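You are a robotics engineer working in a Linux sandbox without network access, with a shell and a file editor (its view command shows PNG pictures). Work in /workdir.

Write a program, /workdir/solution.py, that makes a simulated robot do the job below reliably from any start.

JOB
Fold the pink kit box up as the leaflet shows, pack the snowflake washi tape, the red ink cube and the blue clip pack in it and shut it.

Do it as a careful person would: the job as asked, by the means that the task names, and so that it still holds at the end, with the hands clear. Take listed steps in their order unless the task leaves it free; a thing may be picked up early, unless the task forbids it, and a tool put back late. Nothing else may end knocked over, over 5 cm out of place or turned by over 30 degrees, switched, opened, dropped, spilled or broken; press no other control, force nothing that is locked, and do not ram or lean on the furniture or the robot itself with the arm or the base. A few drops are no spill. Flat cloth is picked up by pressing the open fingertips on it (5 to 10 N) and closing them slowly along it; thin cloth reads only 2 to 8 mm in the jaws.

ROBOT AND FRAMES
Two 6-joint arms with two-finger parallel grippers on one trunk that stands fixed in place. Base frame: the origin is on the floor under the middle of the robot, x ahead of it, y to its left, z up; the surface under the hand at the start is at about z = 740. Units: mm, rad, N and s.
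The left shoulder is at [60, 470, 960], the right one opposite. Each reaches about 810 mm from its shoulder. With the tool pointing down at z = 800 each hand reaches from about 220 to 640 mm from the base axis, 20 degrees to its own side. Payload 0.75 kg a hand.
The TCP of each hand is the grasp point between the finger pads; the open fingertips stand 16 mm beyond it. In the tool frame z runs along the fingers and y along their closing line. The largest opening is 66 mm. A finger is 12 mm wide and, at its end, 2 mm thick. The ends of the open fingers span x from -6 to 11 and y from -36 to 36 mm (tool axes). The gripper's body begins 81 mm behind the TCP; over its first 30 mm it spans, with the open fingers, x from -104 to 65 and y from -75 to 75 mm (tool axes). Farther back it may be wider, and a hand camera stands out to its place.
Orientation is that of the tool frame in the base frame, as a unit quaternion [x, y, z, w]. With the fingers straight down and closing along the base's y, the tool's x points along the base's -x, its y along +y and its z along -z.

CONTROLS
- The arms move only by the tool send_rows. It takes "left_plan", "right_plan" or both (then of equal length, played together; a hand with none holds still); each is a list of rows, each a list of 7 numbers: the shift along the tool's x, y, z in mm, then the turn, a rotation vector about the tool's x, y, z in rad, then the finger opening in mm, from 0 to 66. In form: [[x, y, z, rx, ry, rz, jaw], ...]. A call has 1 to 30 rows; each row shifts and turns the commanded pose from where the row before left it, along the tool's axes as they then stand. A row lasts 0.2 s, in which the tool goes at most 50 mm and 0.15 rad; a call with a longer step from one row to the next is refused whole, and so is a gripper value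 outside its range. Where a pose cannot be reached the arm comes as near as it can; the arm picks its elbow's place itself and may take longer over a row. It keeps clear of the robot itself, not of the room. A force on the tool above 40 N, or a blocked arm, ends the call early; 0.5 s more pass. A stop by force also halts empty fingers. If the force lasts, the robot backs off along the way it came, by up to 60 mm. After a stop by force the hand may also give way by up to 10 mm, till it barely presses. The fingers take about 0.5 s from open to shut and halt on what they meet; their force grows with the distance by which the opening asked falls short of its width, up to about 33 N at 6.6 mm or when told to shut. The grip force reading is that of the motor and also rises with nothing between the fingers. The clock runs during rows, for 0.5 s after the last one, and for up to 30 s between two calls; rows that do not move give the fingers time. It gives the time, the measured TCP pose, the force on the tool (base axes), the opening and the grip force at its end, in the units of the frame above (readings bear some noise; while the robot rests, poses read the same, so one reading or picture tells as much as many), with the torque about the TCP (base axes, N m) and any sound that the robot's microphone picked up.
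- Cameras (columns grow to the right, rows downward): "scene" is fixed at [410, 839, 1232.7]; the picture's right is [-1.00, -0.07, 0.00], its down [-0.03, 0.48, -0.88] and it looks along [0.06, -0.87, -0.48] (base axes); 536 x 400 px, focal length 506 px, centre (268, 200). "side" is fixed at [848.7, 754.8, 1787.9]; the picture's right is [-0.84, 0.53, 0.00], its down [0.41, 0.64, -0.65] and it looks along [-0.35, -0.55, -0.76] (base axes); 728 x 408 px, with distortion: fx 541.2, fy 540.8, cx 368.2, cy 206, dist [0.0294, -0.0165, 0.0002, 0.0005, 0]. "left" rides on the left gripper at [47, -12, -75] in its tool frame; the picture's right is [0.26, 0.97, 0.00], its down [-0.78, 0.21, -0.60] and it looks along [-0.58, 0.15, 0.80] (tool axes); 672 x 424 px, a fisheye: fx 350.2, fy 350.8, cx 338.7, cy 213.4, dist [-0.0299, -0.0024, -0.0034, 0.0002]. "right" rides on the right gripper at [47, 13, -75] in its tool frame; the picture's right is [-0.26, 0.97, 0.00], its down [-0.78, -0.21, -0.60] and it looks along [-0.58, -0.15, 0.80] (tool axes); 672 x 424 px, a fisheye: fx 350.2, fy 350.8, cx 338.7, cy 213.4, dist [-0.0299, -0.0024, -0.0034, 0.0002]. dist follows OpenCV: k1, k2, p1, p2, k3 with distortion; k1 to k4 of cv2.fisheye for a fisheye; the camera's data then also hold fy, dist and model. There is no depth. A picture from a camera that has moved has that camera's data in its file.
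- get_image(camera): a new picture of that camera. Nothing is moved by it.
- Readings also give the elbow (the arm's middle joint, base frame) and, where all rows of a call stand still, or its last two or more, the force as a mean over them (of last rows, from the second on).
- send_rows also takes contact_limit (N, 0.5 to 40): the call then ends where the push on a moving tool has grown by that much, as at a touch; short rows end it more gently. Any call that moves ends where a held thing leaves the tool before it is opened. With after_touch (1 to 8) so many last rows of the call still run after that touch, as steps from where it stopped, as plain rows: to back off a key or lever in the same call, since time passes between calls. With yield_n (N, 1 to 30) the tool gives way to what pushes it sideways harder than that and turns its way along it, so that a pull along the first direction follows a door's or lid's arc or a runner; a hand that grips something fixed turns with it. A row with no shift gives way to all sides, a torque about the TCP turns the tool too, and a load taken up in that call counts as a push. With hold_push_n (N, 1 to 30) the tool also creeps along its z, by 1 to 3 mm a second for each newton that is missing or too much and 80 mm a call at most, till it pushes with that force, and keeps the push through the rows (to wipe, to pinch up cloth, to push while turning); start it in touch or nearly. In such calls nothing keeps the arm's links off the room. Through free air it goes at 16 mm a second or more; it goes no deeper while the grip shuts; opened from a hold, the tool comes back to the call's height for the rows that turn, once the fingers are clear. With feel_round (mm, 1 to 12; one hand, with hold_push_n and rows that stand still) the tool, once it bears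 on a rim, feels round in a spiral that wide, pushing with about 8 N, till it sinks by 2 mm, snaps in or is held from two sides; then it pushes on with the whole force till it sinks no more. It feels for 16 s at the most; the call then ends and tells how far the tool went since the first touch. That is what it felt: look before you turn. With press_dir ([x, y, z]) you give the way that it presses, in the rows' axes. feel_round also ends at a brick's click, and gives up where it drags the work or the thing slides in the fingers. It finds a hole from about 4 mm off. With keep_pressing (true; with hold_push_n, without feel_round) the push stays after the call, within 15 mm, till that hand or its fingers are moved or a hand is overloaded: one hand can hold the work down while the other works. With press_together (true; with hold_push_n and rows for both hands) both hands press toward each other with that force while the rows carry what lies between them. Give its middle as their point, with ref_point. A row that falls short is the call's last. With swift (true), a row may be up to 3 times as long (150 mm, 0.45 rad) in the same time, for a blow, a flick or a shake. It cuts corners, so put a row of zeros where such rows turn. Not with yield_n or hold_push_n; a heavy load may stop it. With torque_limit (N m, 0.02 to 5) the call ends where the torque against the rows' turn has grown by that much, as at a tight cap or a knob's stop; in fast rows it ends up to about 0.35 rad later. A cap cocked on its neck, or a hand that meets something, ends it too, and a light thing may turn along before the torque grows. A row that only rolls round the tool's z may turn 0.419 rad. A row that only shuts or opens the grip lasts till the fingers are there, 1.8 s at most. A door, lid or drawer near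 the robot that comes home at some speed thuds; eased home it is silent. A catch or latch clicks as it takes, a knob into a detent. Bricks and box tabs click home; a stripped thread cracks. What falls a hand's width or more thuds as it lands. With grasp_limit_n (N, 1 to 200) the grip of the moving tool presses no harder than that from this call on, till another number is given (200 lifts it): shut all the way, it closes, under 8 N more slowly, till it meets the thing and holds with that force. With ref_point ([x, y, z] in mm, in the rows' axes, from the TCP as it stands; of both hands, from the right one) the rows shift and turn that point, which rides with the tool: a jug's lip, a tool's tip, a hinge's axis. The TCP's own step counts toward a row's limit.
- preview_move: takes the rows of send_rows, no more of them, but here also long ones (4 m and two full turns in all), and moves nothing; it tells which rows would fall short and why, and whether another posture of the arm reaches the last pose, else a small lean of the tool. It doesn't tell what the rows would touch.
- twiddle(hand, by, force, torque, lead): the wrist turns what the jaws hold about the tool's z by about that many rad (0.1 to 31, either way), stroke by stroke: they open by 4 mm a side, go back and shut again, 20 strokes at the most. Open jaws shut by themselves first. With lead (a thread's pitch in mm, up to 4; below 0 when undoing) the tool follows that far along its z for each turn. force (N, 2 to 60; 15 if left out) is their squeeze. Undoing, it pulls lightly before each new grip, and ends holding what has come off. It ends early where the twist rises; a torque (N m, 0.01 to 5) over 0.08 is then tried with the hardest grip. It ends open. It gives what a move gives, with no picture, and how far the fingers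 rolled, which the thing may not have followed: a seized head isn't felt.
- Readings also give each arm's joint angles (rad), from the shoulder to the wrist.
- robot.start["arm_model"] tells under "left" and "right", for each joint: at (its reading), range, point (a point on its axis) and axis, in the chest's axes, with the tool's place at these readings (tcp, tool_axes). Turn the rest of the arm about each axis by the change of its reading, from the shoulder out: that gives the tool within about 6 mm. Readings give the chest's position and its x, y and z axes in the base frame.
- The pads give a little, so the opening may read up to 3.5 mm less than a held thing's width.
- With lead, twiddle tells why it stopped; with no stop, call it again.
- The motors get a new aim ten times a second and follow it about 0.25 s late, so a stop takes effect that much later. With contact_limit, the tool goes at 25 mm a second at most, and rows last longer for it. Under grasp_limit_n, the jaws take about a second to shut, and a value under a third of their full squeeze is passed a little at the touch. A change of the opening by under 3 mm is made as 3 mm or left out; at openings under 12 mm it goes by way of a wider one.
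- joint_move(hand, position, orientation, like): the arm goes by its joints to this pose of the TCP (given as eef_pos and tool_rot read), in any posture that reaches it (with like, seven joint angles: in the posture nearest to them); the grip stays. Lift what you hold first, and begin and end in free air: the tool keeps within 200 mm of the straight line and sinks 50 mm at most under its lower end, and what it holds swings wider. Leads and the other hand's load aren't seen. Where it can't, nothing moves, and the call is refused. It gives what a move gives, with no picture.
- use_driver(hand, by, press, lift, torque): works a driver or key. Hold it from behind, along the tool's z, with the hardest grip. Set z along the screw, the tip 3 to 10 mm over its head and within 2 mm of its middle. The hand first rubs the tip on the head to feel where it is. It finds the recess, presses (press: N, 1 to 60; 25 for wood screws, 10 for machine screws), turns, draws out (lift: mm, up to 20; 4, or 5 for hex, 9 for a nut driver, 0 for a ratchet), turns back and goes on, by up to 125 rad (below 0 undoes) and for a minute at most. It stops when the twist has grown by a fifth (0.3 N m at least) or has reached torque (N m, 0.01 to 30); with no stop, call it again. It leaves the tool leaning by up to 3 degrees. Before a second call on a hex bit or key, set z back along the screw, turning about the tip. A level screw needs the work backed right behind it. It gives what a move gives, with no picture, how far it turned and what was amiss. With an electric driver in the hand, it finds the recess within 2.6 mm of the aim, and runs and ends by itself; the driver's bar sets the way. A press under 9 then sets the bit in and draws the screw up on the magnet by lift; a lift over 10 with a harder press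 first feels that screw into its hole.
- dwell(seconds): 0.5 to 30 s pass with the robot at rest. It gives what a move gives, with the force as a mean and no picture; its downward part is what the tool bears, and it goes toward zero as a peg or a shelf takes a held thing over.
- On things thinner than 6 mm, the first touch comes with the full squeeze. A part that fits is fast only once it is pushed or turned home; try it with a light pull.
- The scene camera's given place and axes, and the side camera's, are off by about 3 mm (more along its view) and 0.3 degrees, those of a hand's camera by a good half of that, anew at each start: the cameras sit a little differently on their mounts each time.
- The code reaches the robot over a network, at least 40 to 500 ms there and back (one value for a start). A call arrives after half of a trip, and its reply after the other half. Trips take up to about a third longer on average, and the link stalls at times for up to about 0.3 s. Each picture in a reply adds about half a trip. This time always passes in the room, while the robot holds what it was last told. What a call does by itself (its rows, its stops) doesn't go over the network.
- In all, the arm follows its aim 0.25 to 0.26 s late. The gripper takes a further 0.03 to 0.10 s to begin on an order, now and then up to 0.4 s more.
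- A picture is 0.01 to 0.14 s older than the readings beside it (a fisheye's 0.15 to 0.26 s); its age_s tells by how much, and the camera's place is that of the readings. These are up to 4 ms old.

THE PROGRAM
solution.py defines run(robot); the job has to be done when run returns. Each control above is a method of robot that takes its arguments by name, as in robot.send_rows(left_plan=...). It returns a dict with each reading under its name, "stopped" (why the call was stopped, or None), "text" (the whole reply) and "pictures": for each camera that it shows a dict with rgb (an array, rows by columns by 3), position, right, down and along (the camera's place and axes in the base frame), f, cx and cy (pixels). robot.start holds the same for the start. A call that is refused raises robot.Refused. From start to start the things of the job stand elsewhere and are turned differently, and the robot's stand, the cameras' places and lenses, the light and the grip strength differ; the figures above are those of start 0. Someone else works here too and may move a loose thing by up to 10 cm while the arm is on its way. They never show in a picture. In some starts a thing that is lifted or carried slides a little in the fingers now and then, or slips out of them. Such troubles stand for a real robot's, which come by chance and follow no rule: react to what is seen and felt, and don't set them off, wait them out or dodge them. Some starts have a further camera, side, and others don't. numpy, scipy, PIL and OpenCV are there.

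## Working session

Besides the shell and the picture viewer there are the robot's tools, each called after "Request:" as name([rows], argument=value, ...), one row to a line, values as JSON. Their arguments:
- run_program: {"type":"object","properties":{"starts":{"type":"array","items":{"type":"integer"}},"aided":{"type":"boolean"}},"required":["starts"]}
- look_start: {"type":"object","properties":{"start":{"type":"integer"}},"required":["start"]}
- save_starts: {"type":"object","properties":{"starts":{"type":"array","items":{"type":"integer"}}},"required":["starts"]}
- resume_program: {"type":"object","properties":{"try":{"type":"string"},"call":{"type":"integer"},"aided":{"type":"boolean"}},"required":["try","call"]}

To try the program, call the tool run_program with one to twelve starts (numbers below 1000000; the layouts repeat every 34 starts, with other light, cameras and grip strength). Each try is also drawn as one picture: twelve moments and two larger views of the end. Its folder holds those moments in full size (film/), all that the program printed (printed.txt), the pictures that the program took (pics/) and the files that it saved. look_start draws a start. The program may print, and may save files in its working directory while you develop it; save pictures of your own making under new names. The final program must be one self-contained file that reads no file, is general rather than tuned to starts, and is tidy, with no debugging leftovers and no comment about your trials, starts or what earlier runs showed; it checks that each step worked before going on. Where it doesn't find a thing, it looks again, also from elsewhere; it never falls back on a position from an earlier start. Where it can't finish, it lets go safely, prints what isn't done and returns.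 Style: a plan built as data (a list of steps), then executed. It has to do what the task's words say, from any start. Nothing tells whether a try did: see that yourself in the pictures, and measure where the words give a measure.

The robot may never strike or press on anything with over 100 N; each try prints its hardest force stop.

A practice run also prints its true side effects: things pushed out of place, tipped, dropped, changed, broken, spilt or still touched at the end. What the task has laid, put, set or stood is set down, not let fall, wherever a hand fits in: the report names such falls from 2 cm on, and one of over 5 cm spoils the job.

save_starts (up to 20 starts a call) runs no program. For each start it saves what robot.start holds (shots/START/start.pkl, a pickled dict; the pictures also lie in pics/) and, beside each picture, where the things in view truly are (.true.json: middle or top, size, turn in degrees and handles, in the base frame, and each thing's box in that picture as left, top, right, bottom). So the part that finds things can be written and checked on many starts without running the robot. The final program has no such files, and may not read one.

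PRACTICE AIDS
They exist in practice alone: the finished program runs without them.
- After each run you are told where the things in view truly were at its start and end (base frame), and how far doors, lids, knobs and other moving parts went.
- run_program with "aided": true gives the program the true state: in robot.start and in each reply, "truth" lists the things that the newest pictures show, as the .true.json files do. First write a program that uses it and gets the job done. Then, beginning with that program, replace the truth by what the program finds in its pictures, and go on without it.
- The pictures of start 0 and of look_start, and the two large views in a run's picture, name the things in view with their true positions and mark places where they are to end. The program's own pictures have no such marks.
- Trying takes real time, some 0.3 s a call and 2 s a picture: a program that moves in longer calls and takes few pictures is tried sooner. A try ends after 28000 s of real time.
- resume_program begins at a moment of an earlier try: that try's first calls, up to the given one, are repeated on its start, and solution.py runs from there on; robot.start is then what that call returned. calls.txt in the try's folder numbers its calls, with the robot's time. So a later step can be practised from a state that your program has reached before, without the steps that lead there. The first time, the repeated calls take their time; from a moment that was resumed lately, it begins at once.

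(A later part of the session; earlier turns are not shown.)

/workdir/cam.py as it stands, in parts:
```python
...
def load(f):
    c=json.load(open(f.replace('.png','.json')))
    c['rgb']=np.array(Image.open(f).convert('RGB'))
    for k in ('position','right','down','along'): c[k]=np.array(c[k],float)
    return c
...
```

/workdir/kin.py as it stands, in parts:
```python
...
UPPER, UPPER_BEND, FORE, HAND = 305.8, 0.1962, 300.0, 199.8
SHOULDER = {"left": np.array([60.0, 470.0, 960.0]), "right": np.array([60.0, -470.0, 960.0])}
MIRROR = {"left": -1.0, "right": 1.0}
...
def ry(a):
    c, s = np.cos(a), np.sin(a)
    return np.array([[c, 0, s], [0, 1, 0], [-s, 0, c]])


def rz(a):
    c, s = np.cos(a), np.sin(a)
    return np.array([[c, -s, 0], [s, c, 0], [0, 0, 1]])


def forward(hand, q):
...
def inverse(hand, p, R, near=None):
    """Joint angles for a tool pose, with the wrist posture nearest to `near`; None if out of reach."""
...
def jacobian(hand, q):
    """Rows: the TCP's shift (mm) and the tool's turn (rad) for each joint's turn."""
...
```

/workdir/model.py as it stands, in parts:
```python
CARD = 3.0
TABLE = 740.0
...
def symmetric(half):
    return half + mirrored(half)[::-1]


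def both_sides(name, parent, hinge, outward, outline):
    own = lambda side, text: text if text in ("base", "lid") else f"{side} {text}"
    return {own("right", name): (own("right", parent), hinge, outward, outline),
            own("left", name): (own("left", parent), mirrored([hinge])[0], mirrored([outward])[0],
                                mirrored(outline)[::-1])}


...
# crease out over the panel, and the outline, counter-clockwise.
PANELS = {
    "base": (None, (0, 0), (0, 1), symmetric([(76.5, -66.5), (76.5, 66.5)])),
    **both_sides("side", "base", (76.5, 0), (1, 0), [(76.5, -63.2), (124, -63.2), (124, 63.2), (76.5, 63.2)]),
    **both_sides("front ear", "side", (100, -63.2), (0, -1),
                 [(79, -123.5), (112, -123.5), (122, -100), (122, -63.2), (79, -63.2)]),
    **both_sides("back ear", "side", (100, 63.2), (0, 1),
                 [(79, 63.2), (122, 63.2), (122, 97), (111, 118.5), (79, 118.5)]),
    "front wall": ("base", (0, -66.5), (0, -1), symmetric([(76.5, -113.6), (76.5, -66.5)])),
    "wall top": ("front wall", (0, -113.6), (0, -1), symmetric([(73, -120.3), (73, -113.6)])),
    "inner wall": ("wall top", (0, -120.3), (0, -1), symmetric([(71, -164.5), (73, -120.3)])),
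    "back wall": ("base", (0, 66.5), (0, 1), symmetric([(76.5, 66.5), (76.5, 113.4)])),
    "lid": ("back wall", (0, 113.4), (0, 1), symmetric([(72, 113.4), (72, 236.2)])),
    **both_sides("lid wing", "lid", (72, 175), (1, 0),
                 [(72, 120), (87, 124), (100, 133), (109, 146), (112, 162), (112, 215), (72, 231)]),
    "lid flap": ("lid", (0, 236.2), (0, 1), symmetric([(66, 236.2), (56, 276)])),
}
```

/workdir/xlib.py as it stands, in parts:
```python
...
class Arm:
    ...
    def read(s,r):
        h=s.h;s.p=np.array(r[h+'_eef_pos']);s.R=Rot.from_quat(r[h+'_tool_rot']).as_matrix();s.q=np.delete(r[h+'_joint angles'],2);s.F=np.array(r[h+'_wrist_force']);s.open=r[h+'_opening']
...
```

View /workdir/v/a.png

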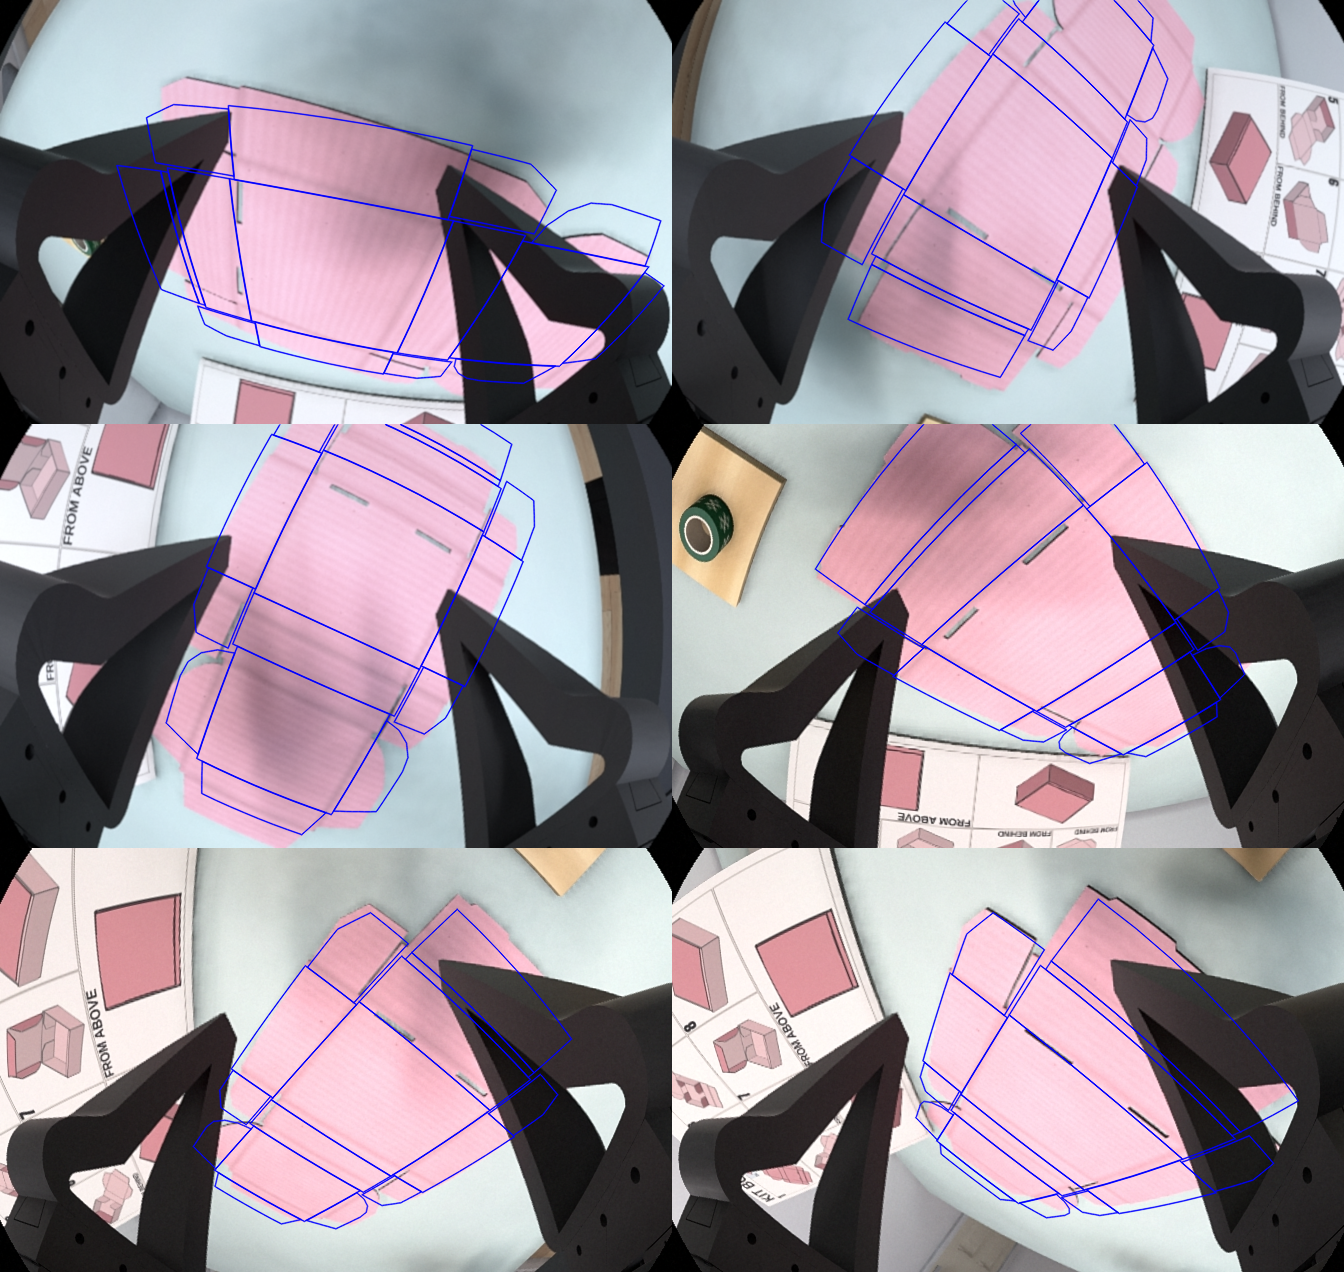

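```bash
cd /workdir; cat > see.py <<'E'
def unit(v):
    v = np.asarray(v, float)
    return v / np.linalg.norm(v, axis=-1, keepdims=True)


def turn(v):
    return Rot.from_rotvec(v).as_matrix()


def rotvec(R):
    return Rot.from_matrix(R).as_rotvec()


HINGES = [name for name in PANELS if name != "base"]


def lineage(name):
    return [] if name == "base" else lineage(PANELS[name][0]) + [name]


def outline_samples(spacing=4.0):
    """Points round each panel's outline: its number, place, outward normal and whether it is a cut edge."""
    rows = []
    for i, (name, (_, hinge, outward, outline)) in enumerate(PANELS.items()):
        creases = [(h, o) for n, (parent, h, o, _) in PANELS.items() if parent == name or (n == name and parent)]
        for a, b in zip(np.array(outline), np.roll(outline, -1, 0)):
            count = max(1, int(np.linalg.norm(b - a) / spacing))
            along = unit(b - a)
            for p in a + (b - a) * (np.arange(count)[:, None] + 0.5) / count:
                cut = all(abs((p - h) @ o) > 0.1 or abs(along @ o) > 0.1 for h, o in creases)
                tab = name == "inner wall" and p[1] < -164 and 22 < abs(p[0]) < 62
                if not tab:
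                    rows.append([i, *p, along[1], -along[0], cut])
    rows = np.array(rows, float)
    flat = np.zeros((len(rows), 1))
    return rows[:, 0].astype(int), np.c_[rows[:, 1:3], flat], np.c_[rows[:, 3:5], flat], rows[:, 5] > 0


EDGE_PANEL, EDGE_POINT, EDGE_NORMAL, EDGE_CUT = outline_samples()
MOVED_BY = np.array([[hinge in lineage(name) for hinge in HINGES] for name in PANELS])


def panel_frames(place, angles):
    """For each panel, the turn and shift that take the flat blank's middle plane to the base frame."""
    frames = {"base": (rz(place[2]), np.array([place[0], place[1], TABLE + CARD / 2]))}
    for name in HINGES:
        parent, hinge, outward, _ = PANELS[name]
        R, t = frames[parent]
        fold = turn(np.array([outward[1], -outward[0], 0.0]) * angles[name])
        h = np.array([*hinge, 0.0])
        frames[name] = (R @ fold, t + R @ (h - fold @ h))
    return frames


def card_hits(frames, eye, rays):
    """How far each ray goes till it meets each panel's face; infinite where it misses."""
    reach = np.full((len(PANELS), len(rays)), np.inf)
    for i, (name, (R, t)) in enumerate(frames.items()):
        o, d = (eye - t) @ R, rays @ R
        far = (np.sign(o[2]) * CARD / 2 - o[2]) / np.where(abs(d[:, 2]) < 1e-9, 1e-9, d[:, 2])
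        p = o[:2] + d[:, :2] * far[:, None]
        a = np.array(PANELS[name][3], float)
        e = np.roll(a, -1, 0) - a
        inside = (e[:, 0] * (p[:, 1:] - a[:, 1]) - e[:, 1] * (p[:, :1] - a[:, 0]) >= 0).all(1)
        reach[i] = np.where(inside & (far > 0), far, np.inf)
    return reach


def visible_edges(frames, eye):
    """The outline points that should show as an edge of pink: their numbers, places and outward normals."""
    R = np.array([f[0] for f in frames.values()])[EDGE_PANEL]
    t = np.array([f[1] for f in frames.values()])[EDGE_PANEL]
    p = np.einsum("nij,nj->ni", R, EDGE_POINT) + t
    out = np.einsum("nij,nj->ni", R, EDGE_NORMAL)
    view = unit(eye - p)
    facing = (R[:, :, 2] * view).sum(1)
    p += R[:, :, 2] * np.sign(facing)[:, None] * CARD / 2
    distance = np.linalg.norm(p - eye, axis=1)
    across = unit(out - view * (out * view).sum(1)[:, None])
    seen = card_hits(frames, eye, unit(p - out * 0.5 - eye)).min(0) > distance - 2.5
    beyond = card_hits(frames, eye, unit(p + across * 3.5 - eye)).min(0)
    dark_rim = EDGE_CUT & ((out * view).sum(1) > 0.5) & (beyond > distance + 4)
    keep = seen & (abs(facing) > 0.12) & (np.isinf(beyond) | dark_rim)
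    return np.flatnonzero(keep), p[keep], np.cross(R[:, :, 2], out)[keep], across[keep]


class View:
    """One picture with its camera; the camera's place and axes can be corrected."""

    def __init__(self, picture):
        self.data = picture
        self.rgb = np.asarray(picture["rgb"], np.uint8)
        self.eye = np.array(picture["position"], float)
        self.axes = Rot.from_matrix(np.column_stack([picture[k] for k in ("right", "down", "along")])).as_matrix()
        self.focal = np.array([picture["f"], picture.get("fy", picture["f"])], float)
        self.centre = np.array([picture["cx"], picture["cy"]], float)
        r, g, b = cv2.GaussianBlur(self.rgb.astype(np.float32), (0, 0), 0.7).transpose(2, 0, 1)
        self.pink = r + 0.7 * b - 1.7 * g
        self.hue = self.pink / (r + 25)
        dark = (np.maximum(r, g) < 75) & (self.hue < 0.2) | (r < 45)
        dark = cv2.morphologyEx(dark.astype(np.uint8), cv2.MORPH_OPEN, np.ones((7, 7), np.uint8))
        self.hidden = cv2.dilate(dark, np.ones((7, 7), np.uint8)).astype(np.float32)

    def project(self, points):
        c = (np.asarray(points, float) - self.eye) @ self.axes
        k = self.data.get("dist")
        if self.data.get("model") == "fisheye":
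            r = np.hypot(c[..., 0], c[..., 1]) + 1e-9
            a = np.arctan2(r, c[..., 2])
            bent = np.where(a < 1.3, a * np.polyval([*k[::-1], 1], a * a), 9.0)
            return c[..., :2] * (bent / r)[..., None] * self.focal + self.centre
        xy = c[..., :2] / np.maximum(c[..., 2:], 1e-3)
        if k is not None:
            x, y = xy[..., 0], xy[..., 1]
            r2 = np.minimum(x * x + y * y, 1.5)
            s = np.polyval([k[4], k[1], k[0], 1], r2)
            xy = np.stack([x * s + 2 * k[2] * x * y + k[3] * (r2 + 2 * x * x),
                           y * s + k[2] * (r2 + 2 * y * y) + 2 * k[3] * x * y], -1)
        return xy * self.focal + self.centre

    def sample(self, layer, pixels, outside=0.0):
        pixels = np.clip(pixels, -1e4, 1e4).astype(np.float32)
        return cv2.remap(layer, pixels[..., 0], pixels[..., 1], cv2.INTER_LINEAR, borderValue=outside)

    def match_edges(self, frames, span):
        """Looks across each expected edge for the real one: which points, where, the misses in pixels and
        how they change with the points' places."""
        index, p, along, across = visible_edges(frames, self.eye)
        uv = self.project(p)
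        tangent = unit(self.project(p + along) - uv + 1e-9)
        normal = np.c_[tangent[:, 1], -tangent[:, 0]]
        normal *= np.sign((normal * (self.project(p + across) - uv)).sum(1))[:, None]
        steps = np.arange(-span - 2, span + 3.0)
        line = uv[:, None] + normal[:, None] * steps[:, None]
        if not len(line):
            return index, p, np.zeros(0), p, 0
        pink, hue = self.sample(self.pink, line), self.sample(self.hue, line)
        hidden = self.sample(self.hidden, line, 1.0) > 0
        drop = (pink[:, :-2] - pink[:, 2:]) / (np.maximum(pink[:, :-2], 0) + 25)
        usable = ~hidden[:, 2:-2] & (hue[:, :-4] > 0.13)
        score = drop[:, 1:-1] * usable * np.exp(-0.5 * (steps[2:-2] / span) ** 2)
        best = score.argmax(1)
        rows = np.arange(len(p))
        slope = pink[:, :-2] - pink[:, 2:]
        a, b, c = (slope[rows, best + i] for i in range(3))
        miss = steps[2:-2][best] + np.clip(0.5 * (a - c) / np.minimum(a - 2 * b + c, -1e-6), -1, 1)
        found = score[rows, best] > 0.17
        gradient = np.stack([((self.project(p + 0.1 * e) - uv) * normal).sum(1) * 10 for e in np.eye(3)], 1)
        return index[found], p[found], miss[found], gradient[found], int((~hidden[:, span + 2]).sum())
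E
cat > dev.py <<'E'
import numpy as np,cv2,pickle,glob,json,sys
from PIL import Image
from kin import *
from model import *
exec(open('/workdir/see.py').read())
np.set_printoptions(precision=2,suppress=True,linewidth=200)
FLAT={n:0. for n in HINGES}
def draw(v,frames,span=4):
    im=v.rgb.copy()
    i,p,_,_=visible_edges(frames,v.eye)
    for u in v.project(p):
        if abs(u).max()<2000: cv2.circle(im,tuple((u*8).astype(int)),7,(0,0,255),-1,cv2.LINE_AA,3)
    i,p,m,g,n=v.match_edges(frames,span)
    for u,mm in zip(v.project(p),m): cv2.circle(im,tuple((u*8).astype(int)),8,(0,200,0) if abs(mm)<1.5 else (255,120,0),-1,cv2.LINE_AA,3)
    return im
def sheet(ims,n=2,f='v/a.png',scale=1):
    h=max(i.shape[0] for i in ims);w=max(i.shape[1] for i in ims)
    ims=[np.pad(i,((0,h-i.shape[0]),(0,w-i.shape[1]),(0,0))) for i in ims];ims+=[ims[0]*0]*(-len(ims)%n)
    im=np.vstack([np.hstack(ims[i:i+n]) for i in range(0,len(ims),n)])
    Image.fromarray(cv2.resize(im,None,fx=scale,fy=scale,interpolation=cv2.INTER_AREA)).save(f)
def fitcam(v,frames):
    e0,A0=v.eye.copy(),v.axes.copy();prior=np.diag(1/np.array([12,12,12,.08,.08,.08])**2)
    for span in(45,45,35,25,18,12,8,5,4,3,3):
        i,p,m,g,n=v.match_edges(frames,span)
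        J=-np.c_[g,np.cross(p-v.eye,g)];d=np.zeros(6);x=np.r_[v.eye-e0,rotvec(v.axes@A0.T)];sg=max(.7,span/4)
        for k in range(4):
            w=1/(1+((m-J@d)/sg)**2)/sg**2/4;H=J.T@(J*w[:,None])
            d=np.linalg.solve(H+prior,J.T@(w*m)-prior@x)
        v.eye=v.eye+d[:3];v.axes=turn(d[3:])@v.axes
    return np.r_[v.eye-e0,rotvec(v.axes@A0.T)],H,(abs(m)<1.5).sum(),n,np.sqrt(np.mean(np.minimum(m*m,4)))
E
cat > t2.py <<'E'
from dev import *
import time
L=pickle.load(open('runs/016_start6/looks.pkl','rb'));F=panel_frames((466,82,np.radians(-33)),FLAT);ims=[]
t=time.time()
for k,l in enumerate(L):
    v=View(l['pic']);x,H,good,n,rms=fitcam(v,F);l.update(eye=v.eye,axes=v.axes,H=H,good=good,n=n)
    print(k,l['h'][0],l['q'],x[:3].round(1),np.degrees(x[3:]).round(1),good,n,round(rms,2))
    if k in(1,8,15,25,33,40): ims.append(draw(v,F))
print(time.time()-t);sheet(ims);pickle.dump(L,open('v/looks6.pkl','wb'))
E
python t2.py
```

```text
0 l [ 0.47  0.17  2.05  0.59  1.05 -0.4 ] [4.9 0.9 8.9] [-3.9  2.3  5.7] 207 223 0.63
1 l [ 0.71  0.4   1.85  0.25  0.82 -0.19] [2.6 2.5 5.3] [-3.5  3.3  6.3] 180 201 0.6
2 l [ 0.56  0.26  1.78 -0.05  1.09 -0.48] [-1.1  3.2 -1.6] [-4.8  2.7  5.2] 179 212 0.79
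3 l [ 0.44  0.56  1.47  0.17  1.21 -0.57] [0.9 5.2 4.2] [-4.6  2.1  4.9] 221 257 0.75
4 l [ 0.5   0.64  1.35  0.02  1.15 -0.51] [2.3 7.1 2.2] [-5.   3.1  4.6] 174 196 0.76
5 l [ 0.79  0.65  1.49 -0.4   1.04 -0.02] [ 0.9 10.5 -1.3] [-3.7  3.3  5.7] 171 209 0.76
6 l [ 0.9   0.6   1.45 -0.3   1.15  0.03] [ 3.3  9.8 -0.7] [-3.   3.5  5.2] 226 247 0.59
7 l [ 1.01  0.45  1.4  -0.39  1.56 -0.31] [ 1.6  9.2 -4.4] [-3.2  4.1  4.3] 255 272 0.62
8 l [ 1.17  0.8   1.02 -0.65  1.7  -0.5 ] [ 4.9 13.7 -4.3] [-2.6  4.7  4.5] 205 223 0.73
9 l [ 0.47  0.73  1.28  0.09  1.24 -1.42] [ 0.4  6.8 -0.2] [-4.5  2.6  4.6] 144 166 0.69
10 l [0.8  0.56 1.59 0.32 0.81 0.32] [8.3 6.3 5.5] [-3.5  3.3  4.8] 138 157 0.52
11 l [ 1.07  0.75  0.99 -0.23  1.61  0.97] [5.8 7.9 4.7] [-3.   5.2  3.6] 196 210 0.6
12 l [ 1.16  0.6   1.43 -0.29  0.99  1.56] [9.8 7.1 3.8] [-1.4  4.9  4.9] 193 212 0.66
13 l [ 0.95  0.64  1.5  -0.31  0.86  1.44] [6.2 6.6 4.4] [-2.8  3.9  5.5] 169 185 0.54
14 l [0.9  0.65 1.24 0.12 1.2  1.78] [10.2  7.6  6.8] [-2.8  4.3  3.8] 212 227 0.67
15 l [0.55 0.7  0.99 0.45 1.3  1.64] [ 8.2 10.5  9.1] [-4.5  3.7  2.4] 221 237 0.7
16 l [0.74 0.9  0.73 0.32 1.45 1.75] [12.1 12.1 11.6] [-4.1  4.5  2.6] 174 203 0.81
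17 l [0.62 0.57 1.32 0.16 1.01 2.44] [ 9.9 10.   5.7] [-4.3  3.9  3.5] 160 186 0.76
18 l [0.53 0.48 1.64 0.34 0.56 2.49] [10.5 16.1  4.3] [-4.6  3.1  4.6] 193 225 0.77
19 l [0.45 0.44 1.72 0.81 0.61 2.35] [12.7 17.6  5. ] [-4.9  2.6  4.6] 193 206 0.61
20 l [ 0.97  0.34  2.03 -0.35  0.47  1.57] [11.   7.6  2.8] [-2.1  3.5  6.9] 206 233 0.66
21 l [ 1.1   0.7   1.23 -0.42  1.18  2.52] [10.7 12.4  0.9] [-2.4  5.2  4.5] 169 178 0.6
22 r [ 0.93  0.39  1.75  0.15  0.8  -0.03] [-4.   1.6  2.3] [ 0.  -0.3 -4. ] 216 236 0.66
23 r [ 1.01  0.6   1.42 -0.17  0.92  0.14] [-7.3  3.6 -1.1] [ 1.4 -0.3 -3.6] 227 241 0.66
24 r [ 1.13  0.76  1.2  -0.19  1.11  0.37] [-5.1  4.5 -2.5] [ 1.1 -1.2 -2.8] 225 250 0.7
25 r [ 1.03  0.77  1.05 -0.04  1.19  0.55] [-4.   6.9 -0.8] [ 0.4 -0.7 -3.4] 161 179 0.6
26 r [ 1.05  0.58  1.33 -0.01  1.19  0.38] [-4.3  8.3 -3. ] [ 0.4 -1.3 -3.7] 194 206 0.6
27 r [ 1.14  0.77  1.   -0.41  1.37 -0.05] [-8.2  3.8 -4.5] [ 2.  -1.2 -3.2] 262 283 0.68
28 r [ 0.86  0.89  1.01 -0.09  1.   -0.37] [-9.8  4.  -0. ] [ 0.5 -0.6 -3.1] 205 227 0.71
29 r [ 0.65  0.92  0.98  0.41  1.23 -0.84] [-6.7  1.2  0.1] [-0.9 -0.2 -3.9] 227 259 0.73
30 r [ 0.76  0.89  1.    0.25  1.11 -1.1 ] [-5.9 -0.3  0.4] [-0.1  0.3 -4. ] 162 182 0.6
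31 r [ 0.75  0.81  0.99  0.03  0.99 -1.35] [-6.4  0.3 -1.7] [ 1.   0.2 -3.4] 198 225 0.66
32 r [ 0.87  0.95  0.78 -0.1   1.29 -1.05] [-4.7  0.6  0.7] [ 1.1 -1.  -3.3] 162 182 0.5
33 r [ 0.79  0.82  0.83 -0.14  1.39 -1.09] [-7.5  4.6 -2. ] [ 0.9 -1.1 -3.4] 237 258 0.71
34 r [ 0.83  1.    0.72  0.    1.13 -0.95] [-5.1 -2.6  2. ] [ 0.1 -0.2 -3.2] 171 202 0.54
35 r [ 0.57  0.77  1.33  0.77  1.15 -0.3 ] [-1.5  4.4 -0.4] [-1.6  0.5 -2.7] 190 203 0.65
36 r [ 0.82  0.53  1.66  0.09  0.7  -0.5 ] [-6.9  4.4  0. ] [ 0.9  0.5 -4.3] 213 237 0.68
37 r [ 0.79  0.46  1.58 -0.13  0.8  -1.04] [-10.1   1.3   0.8] [ 1.2 -0.6 -3.5] 201 220 0.64
38 r [ 0.85  0.88  0.87 -0.02  0.92 -1.71] [-7.2 -5.4 -3. ] [ 1.6  0.5 -3.7] 190 230 0.82
39 r [ 0.79  0.85  0.77  0.15  0.95 -2.66] [-2.2 -4.9 -1.4] [ 1.5  0.7 -3.6] 232 241 0.61
40 r [ 0.94  0.56  1.68 -0.75  0.56 -0.21] [-7.3  2.3 -2.3] [ 2.3 -0.  -2.4] 243 273 0.68
41 r [ 1.14  0.76  1.07 -0.08  1.1   1.55] [-1.6  4.8 -0.7] [ 0.8 -0.5 -2.9] 223 243 0.69
42 r [0.99 0.65 1.43 0.18 0.47 1.73] [-3.9  3.8  0.4] [ 0.4  0.1 -2.4] 149 159 0.6
43 r [0.96 0.9  0.94 0.05 0.78 2.54] [-1.  -0.9  1.1] [ 1.2  0.2 -2.9] 121 133 0.51
2.858236312866211
```

View /workdir/v/a.png

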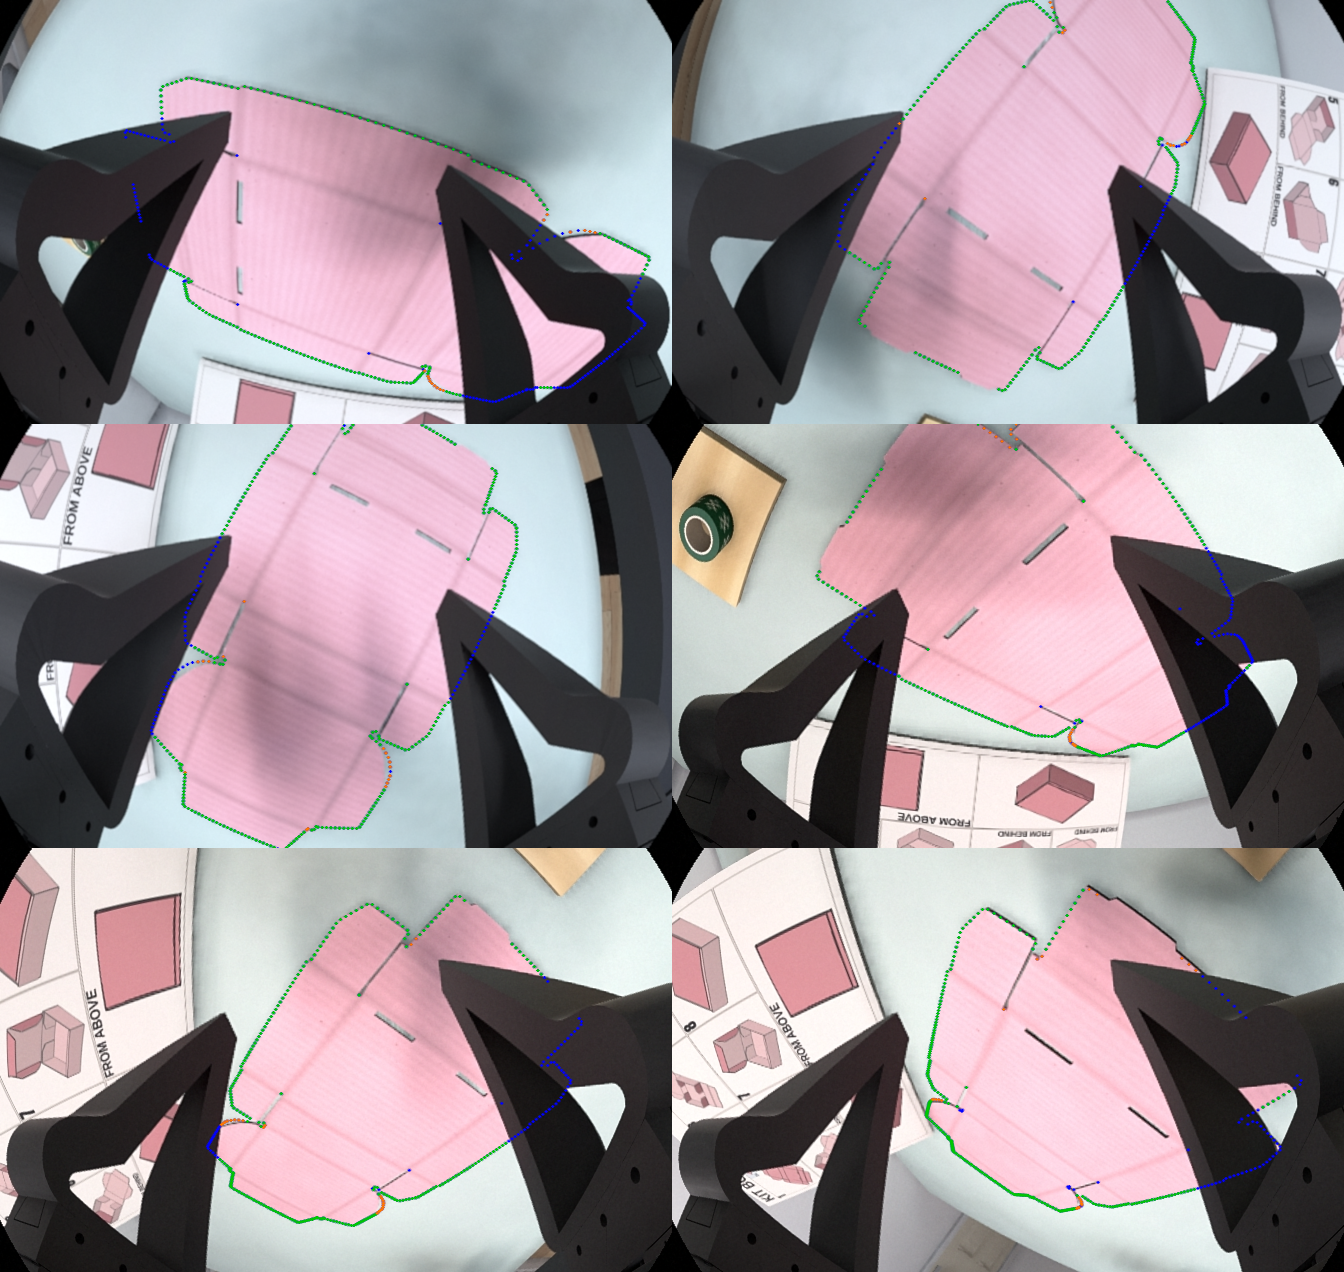

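```bash
cd /workdir; cat > t3.py <<'E'
from dev import *
from scipy.optimize import least_squares
L=pickle.load(open('v/looks6.pkl','rb'));F=panel_frames((466,82,np.radians(-33)),FLAT)
acc={};tops=[]
for l in L:
    v=View(l['pic']);v.eye,v.axes=l['eye'],l['axes']
    i,p,m,g,n=v.match_edges(F,6)
    s=(g*(EDGE_NORMAL[i]@F['base'][0].T)).sum(1)
    for a,b,ss in zip(i,m/s,s):
        if ss>.9: acc.setdefault(a,[]).append(b)
names=list(PANELS);seg={}
for a in sorted(acc):
    if len(acc[a])>=3: seg.setdefault((names[EDGE_PANEL[a]],tuple(EDGE_NORMAL[a,:2].round(2).tolist())),[]).append(np.median(acc[a]))
for k,v in seg.items(): print(k,np.array(v)[[0,len(v)//2,-1]].round(1))
def chain(h,q):
    m=MIRROR[h];base=rz(m*q[0]);el=SHOULDER[h]+base@ry(q[1]+UPPER_BEND)[:,2]*UPPER;fo=base@ry(q[1]+q[2]);wr=el+fo[:,2]*FORE
    return el,wr,fo
def grav(h,q):
    # torque of 1 N at elbow, wrist, hand centre
    J=jacobian(h,q);p,R=forward(h,q);c=-R[:,2]*120
    return (J[:3]+np.cross(J[3:].T,c).T)[2]/1000
for h in('left','right'):
    D=[l for l in L if l['h']==h]
    for l in D:
        v=View(l['pic']);l['mp']=l['R'].T@(v.eye-l['p']);l['mR']=l['R'].T@v.axes;l['g']=grav(h,l['q']);l['sg']=np.clip((l['cq']-l['q']-np.mean([d['cq']-d['q'] for d in D],0))/.004,-1,1)
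        w,U=np.linalg.eigh(l['H']);l['W']=(U*np.sqrt(w)).T
    print(h,D[0]['mp'],D[5]['mp'])
    for use in('o','os','osb','osk','osbk'):
        def pred(x,l):
            q=l['q']+x[:6]+('s'in use)*x[6:12]*l['g']+('b'in use)*x[12:18]*l['sg']+('k' in use)*x[18:24]*(l['q']-np.array([.8,.6,1.3,0,1,0]))
            p,R=forward(h,q);e=p+R@(l['mp']+x[24:27]);A=R@turn(x[27:30])@l['mR']
            return np.r_[l['eye']-e,rotvec(l['axes']@A.T)]
        sd=np.r_[[.06]*6,[.2]*6,[.02]*6,[.03]*6,[2]*3,[.004]*3]
        r=least_squares(lambda x:np.concatenate([l['W']@pred(x,l) for l in D]+[x/sd]),np.zeros(30),x_scale=sd)
        E=np.array([pred(r.x,l) for l in D]);print(use,'chi',round(r.cost/len(D)/3,1),'rms',E[:,:3].std(0),np.degrees(E[:,3:].std(0)))
        print('   off',np.degrees(r.x[:6]),'sag',np.degrees(r.x[6:12]),'bl',np.degrees(r.x[12:18]),'k',r.x[18:24]*100,'cam',r.x[24:27],np.degrees(r.x[27:]))
E
python t3.py
```

```text
('right side', (0.0, -1.0)) [1.2 1.2 1.2]
('right side', (1.0, -0.0)) [-0.4 -0.2 -0.5]
('right side', (0.0, 1.0)) [1. 1. 1.]
('left side', (0.0, 1.0)) [0.6 0.6 0.6]
('left side', (-1.0, -0.0)) [ 0.   0.  -0.4]
('left side', (0.0, -1.0)) [1. 1. 1.]
('right front ear', (0.0, -1.0)) [-0.2 -0.1 -0.3]
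('right front ear', (0.92, -0.39)) [-0.5  0.4  0.5]
('right front ear', (1.0, -0.0)) [0. 0. 0.]
('right front ear', (-1.0, -0.0)) [-0.5 -0.5 -0.5]
('left front ear', (-1.0, -0.0)) [ 0.   0.  -0.3]
('left front ear', (-0.92, -0.39)) [ 0.3  0.  -0.5]
('left front ear', (0.0, -1.0)) [-0.3 -0.3 -0.5]
('left front ear', (1.0, -0.0)) [-0.5 -0.6 -0.6]
('right back ear', (1.0, -0.0)) [0. 0. 0.]
('right back ear', (0.89, 0.46)) [ 0.1  0.4 -0.1]
('right back ear', (0.0, 1.0)) [-0.7 -0.3 -0.5]
('right back ear', (-1.0, -0.0)) [-0.8 -0.8 -0.8]
('left back ear', (0.0, 1.0)) [-0.4 -0.4 -0.6]
('left back ear', (-0.89, 0.46)) [0.2 0.2 0.1]
('left back ear', (-1.0, -0.0)) [0.  0.  0.1]
('left back ear', (1.0, -0.0)) [-0.9 -0.9 -0.9]
('front wall', (0.0, -1.0)) [1.1 1.  1. ]
('wall top', (1.0, -0.0)) [0.7 0.7 0.7]
('wall top', (-1.0, -0.0)) [0.8 0.8 0.8]
('inner wall', (1.0, -0.05)) [0.  0.3 0.8]
('inner wall', (-1.0, -0.05)) [0.8 0.2 0. ]
('inner wall', (0.0, -1.0)) [0.6 0.2 0.4]
('back wall', (0.0, 1.0)) [1.6 1.7 1.7]
('lid', (1.0, -0.0)) [1.6 1.5 0.8]
('lid', (0.0, 1.0)) [1.7 2.5 1.3]
('lid', (-1.0, -0.0)) [1.2 1.8 1.8]
('right lid wing', (0.26, -0.97)) [ 0.   0.  -1.1]
('right lid wing', (0.57, -0.82)) [-2.1 -3.3 -4.2]
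('right lid wing', (0.82, -0.57)) [-5.  -4.7 -4.9]
('right lid wing', (0.98, -0.18)) [-4.6 -2.5 -1. ]
('right lid wing', (1.0, -0.0)) [-0.8  0.  -0.7]
('right lid wing', (0.37, 0.93)) [0. 0. 0.]
('left lid wing', (-0.37, 0.93)) [0.8 0.  0. ]
('left lid wing', (-1.0, -0.0)) [-0.3  0.  -0.7]
('left lid wing', (-0.98, -0.18)) [-1.  -3.3 -4.6]
('left lid wing', (-0.82, -0.57)) [-5.5 -4.9 -4.9]
('left lid wing', (-0.57, -0.82)) [-4.1 -2.9 -2. ]
('left lid wing', (-0.26, -0.97)) [-1.1  0.   0.1]
('lid flap', (0.97, 0.24)) [1.4 0.8 0. ]
('lid flap', (0.0, 1.0)) [0. 0. 0.]
('lid flap', (-0.97, 0.24)) [0.1 1.1 2.2]
left [ 46.93 -12.48 -75.04] [ 47.02 -12.57 -75.6 ]
o chi 28.4 rms [1.24 1.29 1.42] [0.28 0.29 0.29]
   off [-2.39 -0.48  0.22  5.84  0.64  0.14] sag [ 0.  0. -0.  0.  0. -0.] bl [ 0. -0.  0. -0.  0. -0.] k [-0.  0. -0.  0.  0. -0.] cam [0.66 1.52 1.16] [-0.16 -0.2   0.07]
os chi 26.7 rms [1.33 1.24 1.41] [0.28 0.3  0.28]
   off [-2.37 -1.5   1.36  5.78  0.64  0.21] sag [-0.   -1.7   3.72 -2.32 -3.3   0.  ] bl [-0.  0.  0.  0.  0. -0.] k [ 0. -0. -0. -0.  0.  0.] cam [-0.11  1.47  1.88] [-0.16 -0.08  0.07]
osb chi 22.5 rms [1.26 1.13 1.36] [0.26 0.25 0.27]
   off [-2.38 -1.58  1.65  5.86  0.61  0.16] sag [ 0.   -2.12  4.9   3.58  0.02  0.  ] bl [-0.06 -0.02 -0.05 -0.16 -0.11 -0.16] k [ 0. -0. -0. -0.  0. -0.] cam [-0.19  1.24  0.98] [-0.19 -0.18  0.03]
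osk chi 19.3 rms [1.53 1.21 1.3 ] [0.28 0.34 0.23]
   off [-2.37 -3.63  4.08  5.8   0.4   0.33] sag [ -0.    -6.79  13.82   2.85 -17.93   0.  ] bl [ 0.  0.  0. -0. -0. -0.] k [-1.13 -3.45 -1.16 -0.7   0.88 -0.33] cam [ 0.21  1.64 -1.29] [-0.1  -0.02  0.07]
osbk chi 17.3 rms [1.43 1.15 1.33] [0.26 0.3  0.22]
   off [-2.39 -3.67  4.01  5.84  0.45  0.26] sag [ -0.    -7.13  13.98   9.76 -17.01   0.  ] bl [-0.02  0.   -0.04 -0.15 -0.01 -0.09] k [-1.11 -3.45 -1.05 -0.92  0.77 -0.26] cam [ 0.38  1.59 -1.77] [-0.09 -0.1   0.04]
right [ 46.03  12.38 -75.13] [ 46.87  12.35 -75.5 ]
o chi 49.1 rms [2.23 1.79 1.73] [0.29 0.45 0.39]
   off [ 0.23  0.67 -0.3  -0.42 -0.81  4.12] sag [-0.  0. -0.  0.  0. -0.] bl [-0. -0. -0. -0. -0. -0.] k [ 0.  0.  0. -0. -0.  0.] cam [ 1.66  3.22 -5.52] [ 0.3  -0.18 -0.17]
os chi 46.1 rms [2.27 1.68 1.75] [0.29 0.46 0.38]
   off [ 0.2  -1.2   1.63 -0.36 -0.96  4.01] sag [-0.   -2.25  4.78 -9.96 -9.88  0.  ] bl [ 0.  0. -0.  0.  0. -0.] k [-0.  0.  0. -0. -0.  0.] cam [ 0.69  3.23 -2.5 ] [ 0.29  0.02 -0.13]
osb chi 31.2 rms [1.92 1.47 1.71] [0.24 0.41 0.26]
   off [ 0.19 -0.3   0.35 -0.4  -1.08  3.9 ] sag [ 0.   -0.7   0.31 -8.06 -6.48  0.  ] bl [-0.13  0.02  0.03 -0.2  -0.09 -0.26] k [ 0. -0. -0. -0.  0.  0.] cam [ 0.78  3.58 -3.15] [ 0.26 -0.02 -0.04]
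osk chi 36.1 rms [2.13 1.49 1.87] [0.31 0.52 0.36]
   off [ 0.37  0.82 -1.31 -0.31 -1.54  3.96] sag [ -0.    -0.29  -3.86 -39.2    1.88  -0.  ] bl [-0.  0. -0.  0.  0. -0.] k [-2.8  -0.7  -0.48  3.54 -1.4  -0.25] cam [ 2.52  3.12 -9.71] [ 0.29  0.21 -0.08]
osbk chi 27.7 rms [2.   1.43 1.71] [0.25 0.44 0.26]
   off [ 0.35 -1.25  1.14 -0.48 -1.48  4.  ] sag [  0.    -3.94   3.75 -29.92   1.59  -0.  ] bl [-0.1   0.04  0.05 -0.24 -0.06 -0.2 ] k [-1.71 -2.94 -1.4   3.06 -1.59 -0.28] cam [ 1.74  3.43 -7.87] [ 0.26  0.08 -0.03]
```

```bash
cd /workdir; cat > t4.py <<'E'
from dev import *
L=pickle.load(open('v/looks6.pkl','rb'));F=panel_frames((466,82,np.radians(-33)),FLAT);R,t=F['base']
res=.3;gx,gy=np.meshgrid(np.arange(0,132,res),np.arange(285,-175,-res));S=0;W=0
for l in L:
    v=View(l['pic']);v.eye,v.axes=l['eye'],l['axes']
    for sg in(1,-1):
        P=np.stack([sg*gx,gy,gx*0+1.5],-1)@R.T+t;uv=v.project(P);d=P-v.eye;r=np.linalg.norm(d,axis=-1)
        w=(v.sample(v.hidden,uv,1.)==0)*(200/r)**6*(d[...,2]/r)**6+1e-9
        S=S+w[...,None]*v.sample(v.rgb.astype(np.float32),uv);W=W+w
im=np.clip((S/W[...,None]-100)*1.7,0,255).astype(np.uint8)
for n,(pa,h,o,ol) in PANELS.items():
    for x,y in ol:
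        if x>0: cv2.circle(im,(int(x/res),int((285-y)/res)),2,(0,0,255),-1)
h=im.shape[0]//3
sheet([im[:h+60],im[h:2*h+60],im[2*h-60:]],3)
E
python t4.py
```

```text
(no output)
```

View /workdir/v/a.png

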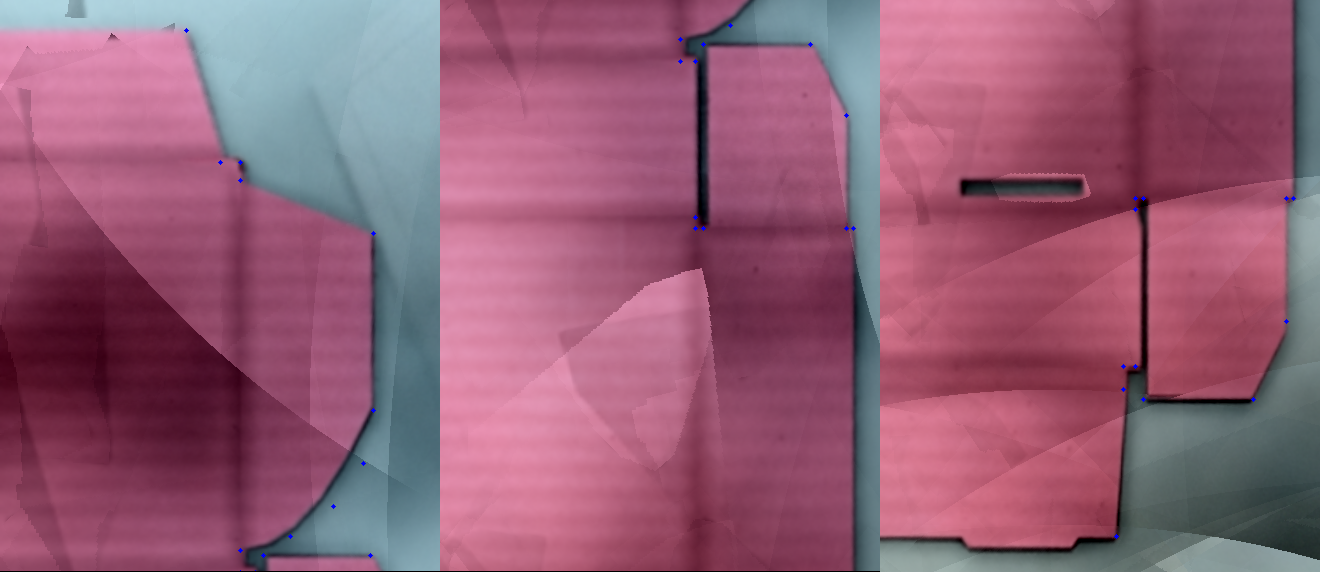

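```bash
cd /workdir; python - <<'E'
s=open('model.py').read()
i=s.index('PANELS = {')
s=s[:i]+'''PANELS = {
    "base": (None, (0, 0), (0, 1), symmetric([(77, -67), (77, 67)])),
    **both_sides("side", "base", (76.5, 0), (1, 0), [(76.5, -64.4), (123.8, -64.4), (123.8, 64.4), (76.5, 64.4)]),
    **both_sides("front ear", "side", (100, -63.2), (0, -1),
                 [(79.7, -123.2), (111.6, -123.2), (122, -101), (122, -63.2), (79.7, -63.2)]),
    **both_sides("back ear", "side", (100, 63.2), (0, 1),
                 [(79.8, 63.2), (122, 63.2), (122, 97.5), (111.2, 118.1), (79.8, 118.1)]),
    "front wall": ("base", (0, -66.5), (0, -1), symmetric([(77, -114.8), (77, -66.5)])),
    "wall top": ("front wall", (0, -113.6), (0, -1), symmetric([(73.8, -121), (73.8, -113.6)])),
    "inner wall": ("wall top", (0, -120.3), (0, -1), symmetric([(71, -164.8), (73.8, -120.3)])),
    "back wall": ("base", (0, 66.5), (0, 1), symmetric([(77, 66.5), (77, 114.9)])),
    "lid": ("back wall", (0, 113.4), (0, 1), symmetric([(73.4, 113.4), (73.4, 237.7)])),
    **both_sides("lid wing", "lid", (72, 175), (1, 0),
                 [(72, 119.7), (85, 123.4), (96, 134.5), (105, 148.5), (111.7, 162), (111.7, 215), (72, 231)]),
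    "lid flap": ("lid", (0, 236.2), (0, 1), symmetric([(68, 236.2), (56, 276)])),
}
'''
open('model.py','w').write(s)
s=open('see.py').read().replace("abs((p - h) @ o) > 0.1 or","abs((p - h) @ o) > 1.6 or");open('see.py','w').write(s)
s=open('t3.py').read()
s=s.replace("for k,v in seg.items(): print","for k,v in seg.items():\n  if abs(np.array(v)).max()>1: print")
s=s.replace("""    for l in D:
        v=View(l['pic']);l['mp']=l['R'].T@(v.eye-l['p']);l['mR']=l['R'].T@v.axes;""","""    mp=np.median([l['R'].T@(View(l['pic']).eye-l['p']) for l in D],0);mR=Rot.from_matrix([l['R'].T@View(l['pic']).axes for l in D]).mean().as_matrix()
    for l in D:
        v=View(l['pic']);l['mp']=mp;l['mR']=mR;R=v.axes@mR.T;q0=l['q'];l['q']=inverse(h,v.eye-R@mp,R,l['q']);l['dq']=l['q']-q0;""")
s=s.replace("print(h,D[0]['mp'],D[5]['mp'])","print(h,mp,np.std([l['dq'] for l in D],0)*1e3)")
s=s.replace("        print('   off'","        if use=='osb': print((E*[1,1,1,57,57,57])[:8].round(1))\n        print('   off'")
open('t3.py','w').write(s)
E
python t2.py | tail -3; python t3.py
```

```text
42 r [0.99 0.65 1.43 0.18 0.47 1.73] [-1.7  3.3  2. ] [ 0.6  0.6 -2.5] 157 159 0.34
43 r [0.96 0.9  0.94 0.05 0.78 2.54] [ 1.8 -2.2  1.9] [ 1.5  0.8 -3. ] 129 132 0.38
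2.2553257942199707
('left lid wing', (-0.37, 0.93)) [1.7 0.  0. ]
left [ 47.09 -12.53 -75.47] [0.72 1.11 1.87 1.86 1.94 2.02]
o chi 33.5 rms [1.16 1.66 1.24] [0.26 0.25 0.29]
   off [-2.35 -0.39  0.09  5.78  0.75  0.04] sag [ 0. -0.  0.  0. -0.  0.] bl [ 0. -0. -0.  0.  0. -0.] k [ 0.  0.  0. -0.  0.  0.] cam [0.49 1.27 0.83] [-0.18 -0.11 -0.02]
os chi 30.8 rms [1.24 1.66 1.25] [0.27 0.26 0.28]
   off [-2.31 -1.41  1.45  5.72  0.76  0.14] sag [ 0.   -1.79  4.63 -2.33 -0.86  0.  ] bl [-0. -0. -0.  0. -0. -0.] k [ 0.  0. -0.  0.  0.  0.] cam [-0.38  1.32  1.2 ] [-0.18 -0.01 -0.01]
osb chi 26.6 rms [1.21 1.44 1.18] [0.24 0.23 0.24]
[[ 1.   2.1  0.4  0.   0.  -0.1]
 [-0.4  1.1 -0.1 -0.3  0.2  0.2]
 [ 0.6  0.2 -3.1 -0.6 -0.   0.2]
 [-0.2  1.4  0.3 -0.2 -0.4  0.1]
 [-0.6  0.7 -0.5 -0.6  0.2  0.1]
 [ 0.1  1.9 -1.3 -0.5 -0.3 -0. ]
 [ 1.5  3.8 -1.6 -0.2 -0.3 -0. ]
 [-0.1  1.3 -2.9 -0.3 -0.5 -0.1]]
   off [-2.31 -1.45  1.66  5.78  0.73  0.14] sag [ 0.   -1.93  5.35  2.04  4.51  0.  ] bl [-0.09 -0.02 -0.   -0.18 -0.1  -0.13] k [-0.  0.  0. -0. -0. -0.] cam [-0.53  1.18  0.91] [-0.22 -0.05 -0.01]
osk chi 22.0 rms [1.47 1.47 1.19] [0.25 0.31 0.22]
   off [-2.34 -1.85  2.76  5.76  0.47  0.21] sag [  0.    -3.38   9.41   3.51 -10.76   0.  ] bl [ 0.  0. -0. -0. -0.  0.] k [-1.33 -1.86 -0.97 -0.8   0.53 -0.33] cam [ 0.26  1.58 -1.89] [-0.12  0.03 -0.02]
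osbk chi 20.4 rms [1.39 1.33 1.12] [0.23 0.28 0.2 ]
   off [-2.33 -2.4   3.28  5.78  0.52  0.21] sag [  0.    -4.43  11.3    8.96 -10.61   0.  ] bl [-0.05 -0.   -0.   -0.16 -0.02 -0.13] k [-1.12 -2.38 -1.09 -0.98  0.48 -0.28] cam [ 0.1   1.48 -1.49] [-0.13  0.   -0.02]
right [ 46.86  12.43 -75.43] [0.7  1.41 2.28 1.81 1.74 1.7 ]
o chi 50.4 rms [1.7  1.89 1.54] [0.33 0.38 0.37]
   off [ 0.2   0.66 -0.32 -0.37 -0.77  3.95] sag [-0. -0.  0. -0.  0. -0.] bl [-0.  0.  0.  0. -0.  0.] k [-0.  0.  0.  0.  0.  0.] cam [ 1.61  3.53 -5.26] [ 0.33 -0.15 -0.02]
os chi 44.8 rms [1.69 1.66 1.58] [0.28 0.37 0.35]
   off [ 0.17 -1.71  1.63 -0.3  -1.04  3.85] sag [ -0.    -2.63   3.78 -12.66 -10.53   0.01] bl [-0. -0. -0.  0. -0.  0.] k [ 0.  0. -0. -0.  0. -0.] cam [ 0.23  3.51 -1.22] [ 0.34  0.15 -0.02]
osb chi 31.6 rms [1.42 1.6  1.55] [0.26 0.33 0.26]
[[ 0.8 -3.6  1.6 -0.2 -0.1 -0.4]
 [-1.7 -1.2 -0.4  0.2  0.1 -0.4]
 [-0.3 -0.9 -1.4 -0.1 -0.6  0.3]
 [-0.5 -0.6 -1.3 -0.  -0.2 -0.2]
 [-0.3  2.4 -2.1  0.1 -0.4 -0.1]
 [-1.2  0.3 -1.2 -0.2 -0.2  0. ]
 [-2.8  1.3  1.3 -0.4 -0.4  0.4]
 [-0.3 -1.  -1.3  0.3  0.  -0.1]]
   off [ 0.18 -0.61 -0.18 -0.4  -1.13  3.86] sag [ -0.    -0.45  -2.83 -13.78  -6.98   0.  ] bl [-0.1   0.05  0.07 -0.15 -0.05 -0.25] k [-0. -0. -0. -0.  0.  0.] cam [ 0.32  3.69 -0.99] [ 0.28  0.12 -0.02]
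osk chi 34.4 rms [1.55 1.49 1.64] [0.29 0.41 0.32]
   off [ 0.33  1.13 -1.59 -0.25 -1.63  3.8 ] sag [ -0.     1.05  -5.88 -40.8   -2.77   0.  ] bl [-0.  0.  0. -0.  0.  0.] k [-2.71 -0.08 -0.49  3.31 -1.04 -0.33] cam [ 2.06  3.4  -7.74] [ 0.35  0.32 -0.01]
osbk chi 27.7 rms [1.5  1.53 1.54] [0.27 0.36 0.27]
   off [ 0.33 -0.99  0.2  -0.44 -1.55  3.92] sag [ -0.    -2.63  -0.61 -33.37  -0.68  -0.  ] bl [-0.06  0.06  0.08 -0.2  -0.01 -0.21] k [-1.88 -2.52 -1.34  2.7  -1.45 -0.23] cam [ 1.42  3.58 -5.8 ] [ 0.29  0.24 -0.02]
```

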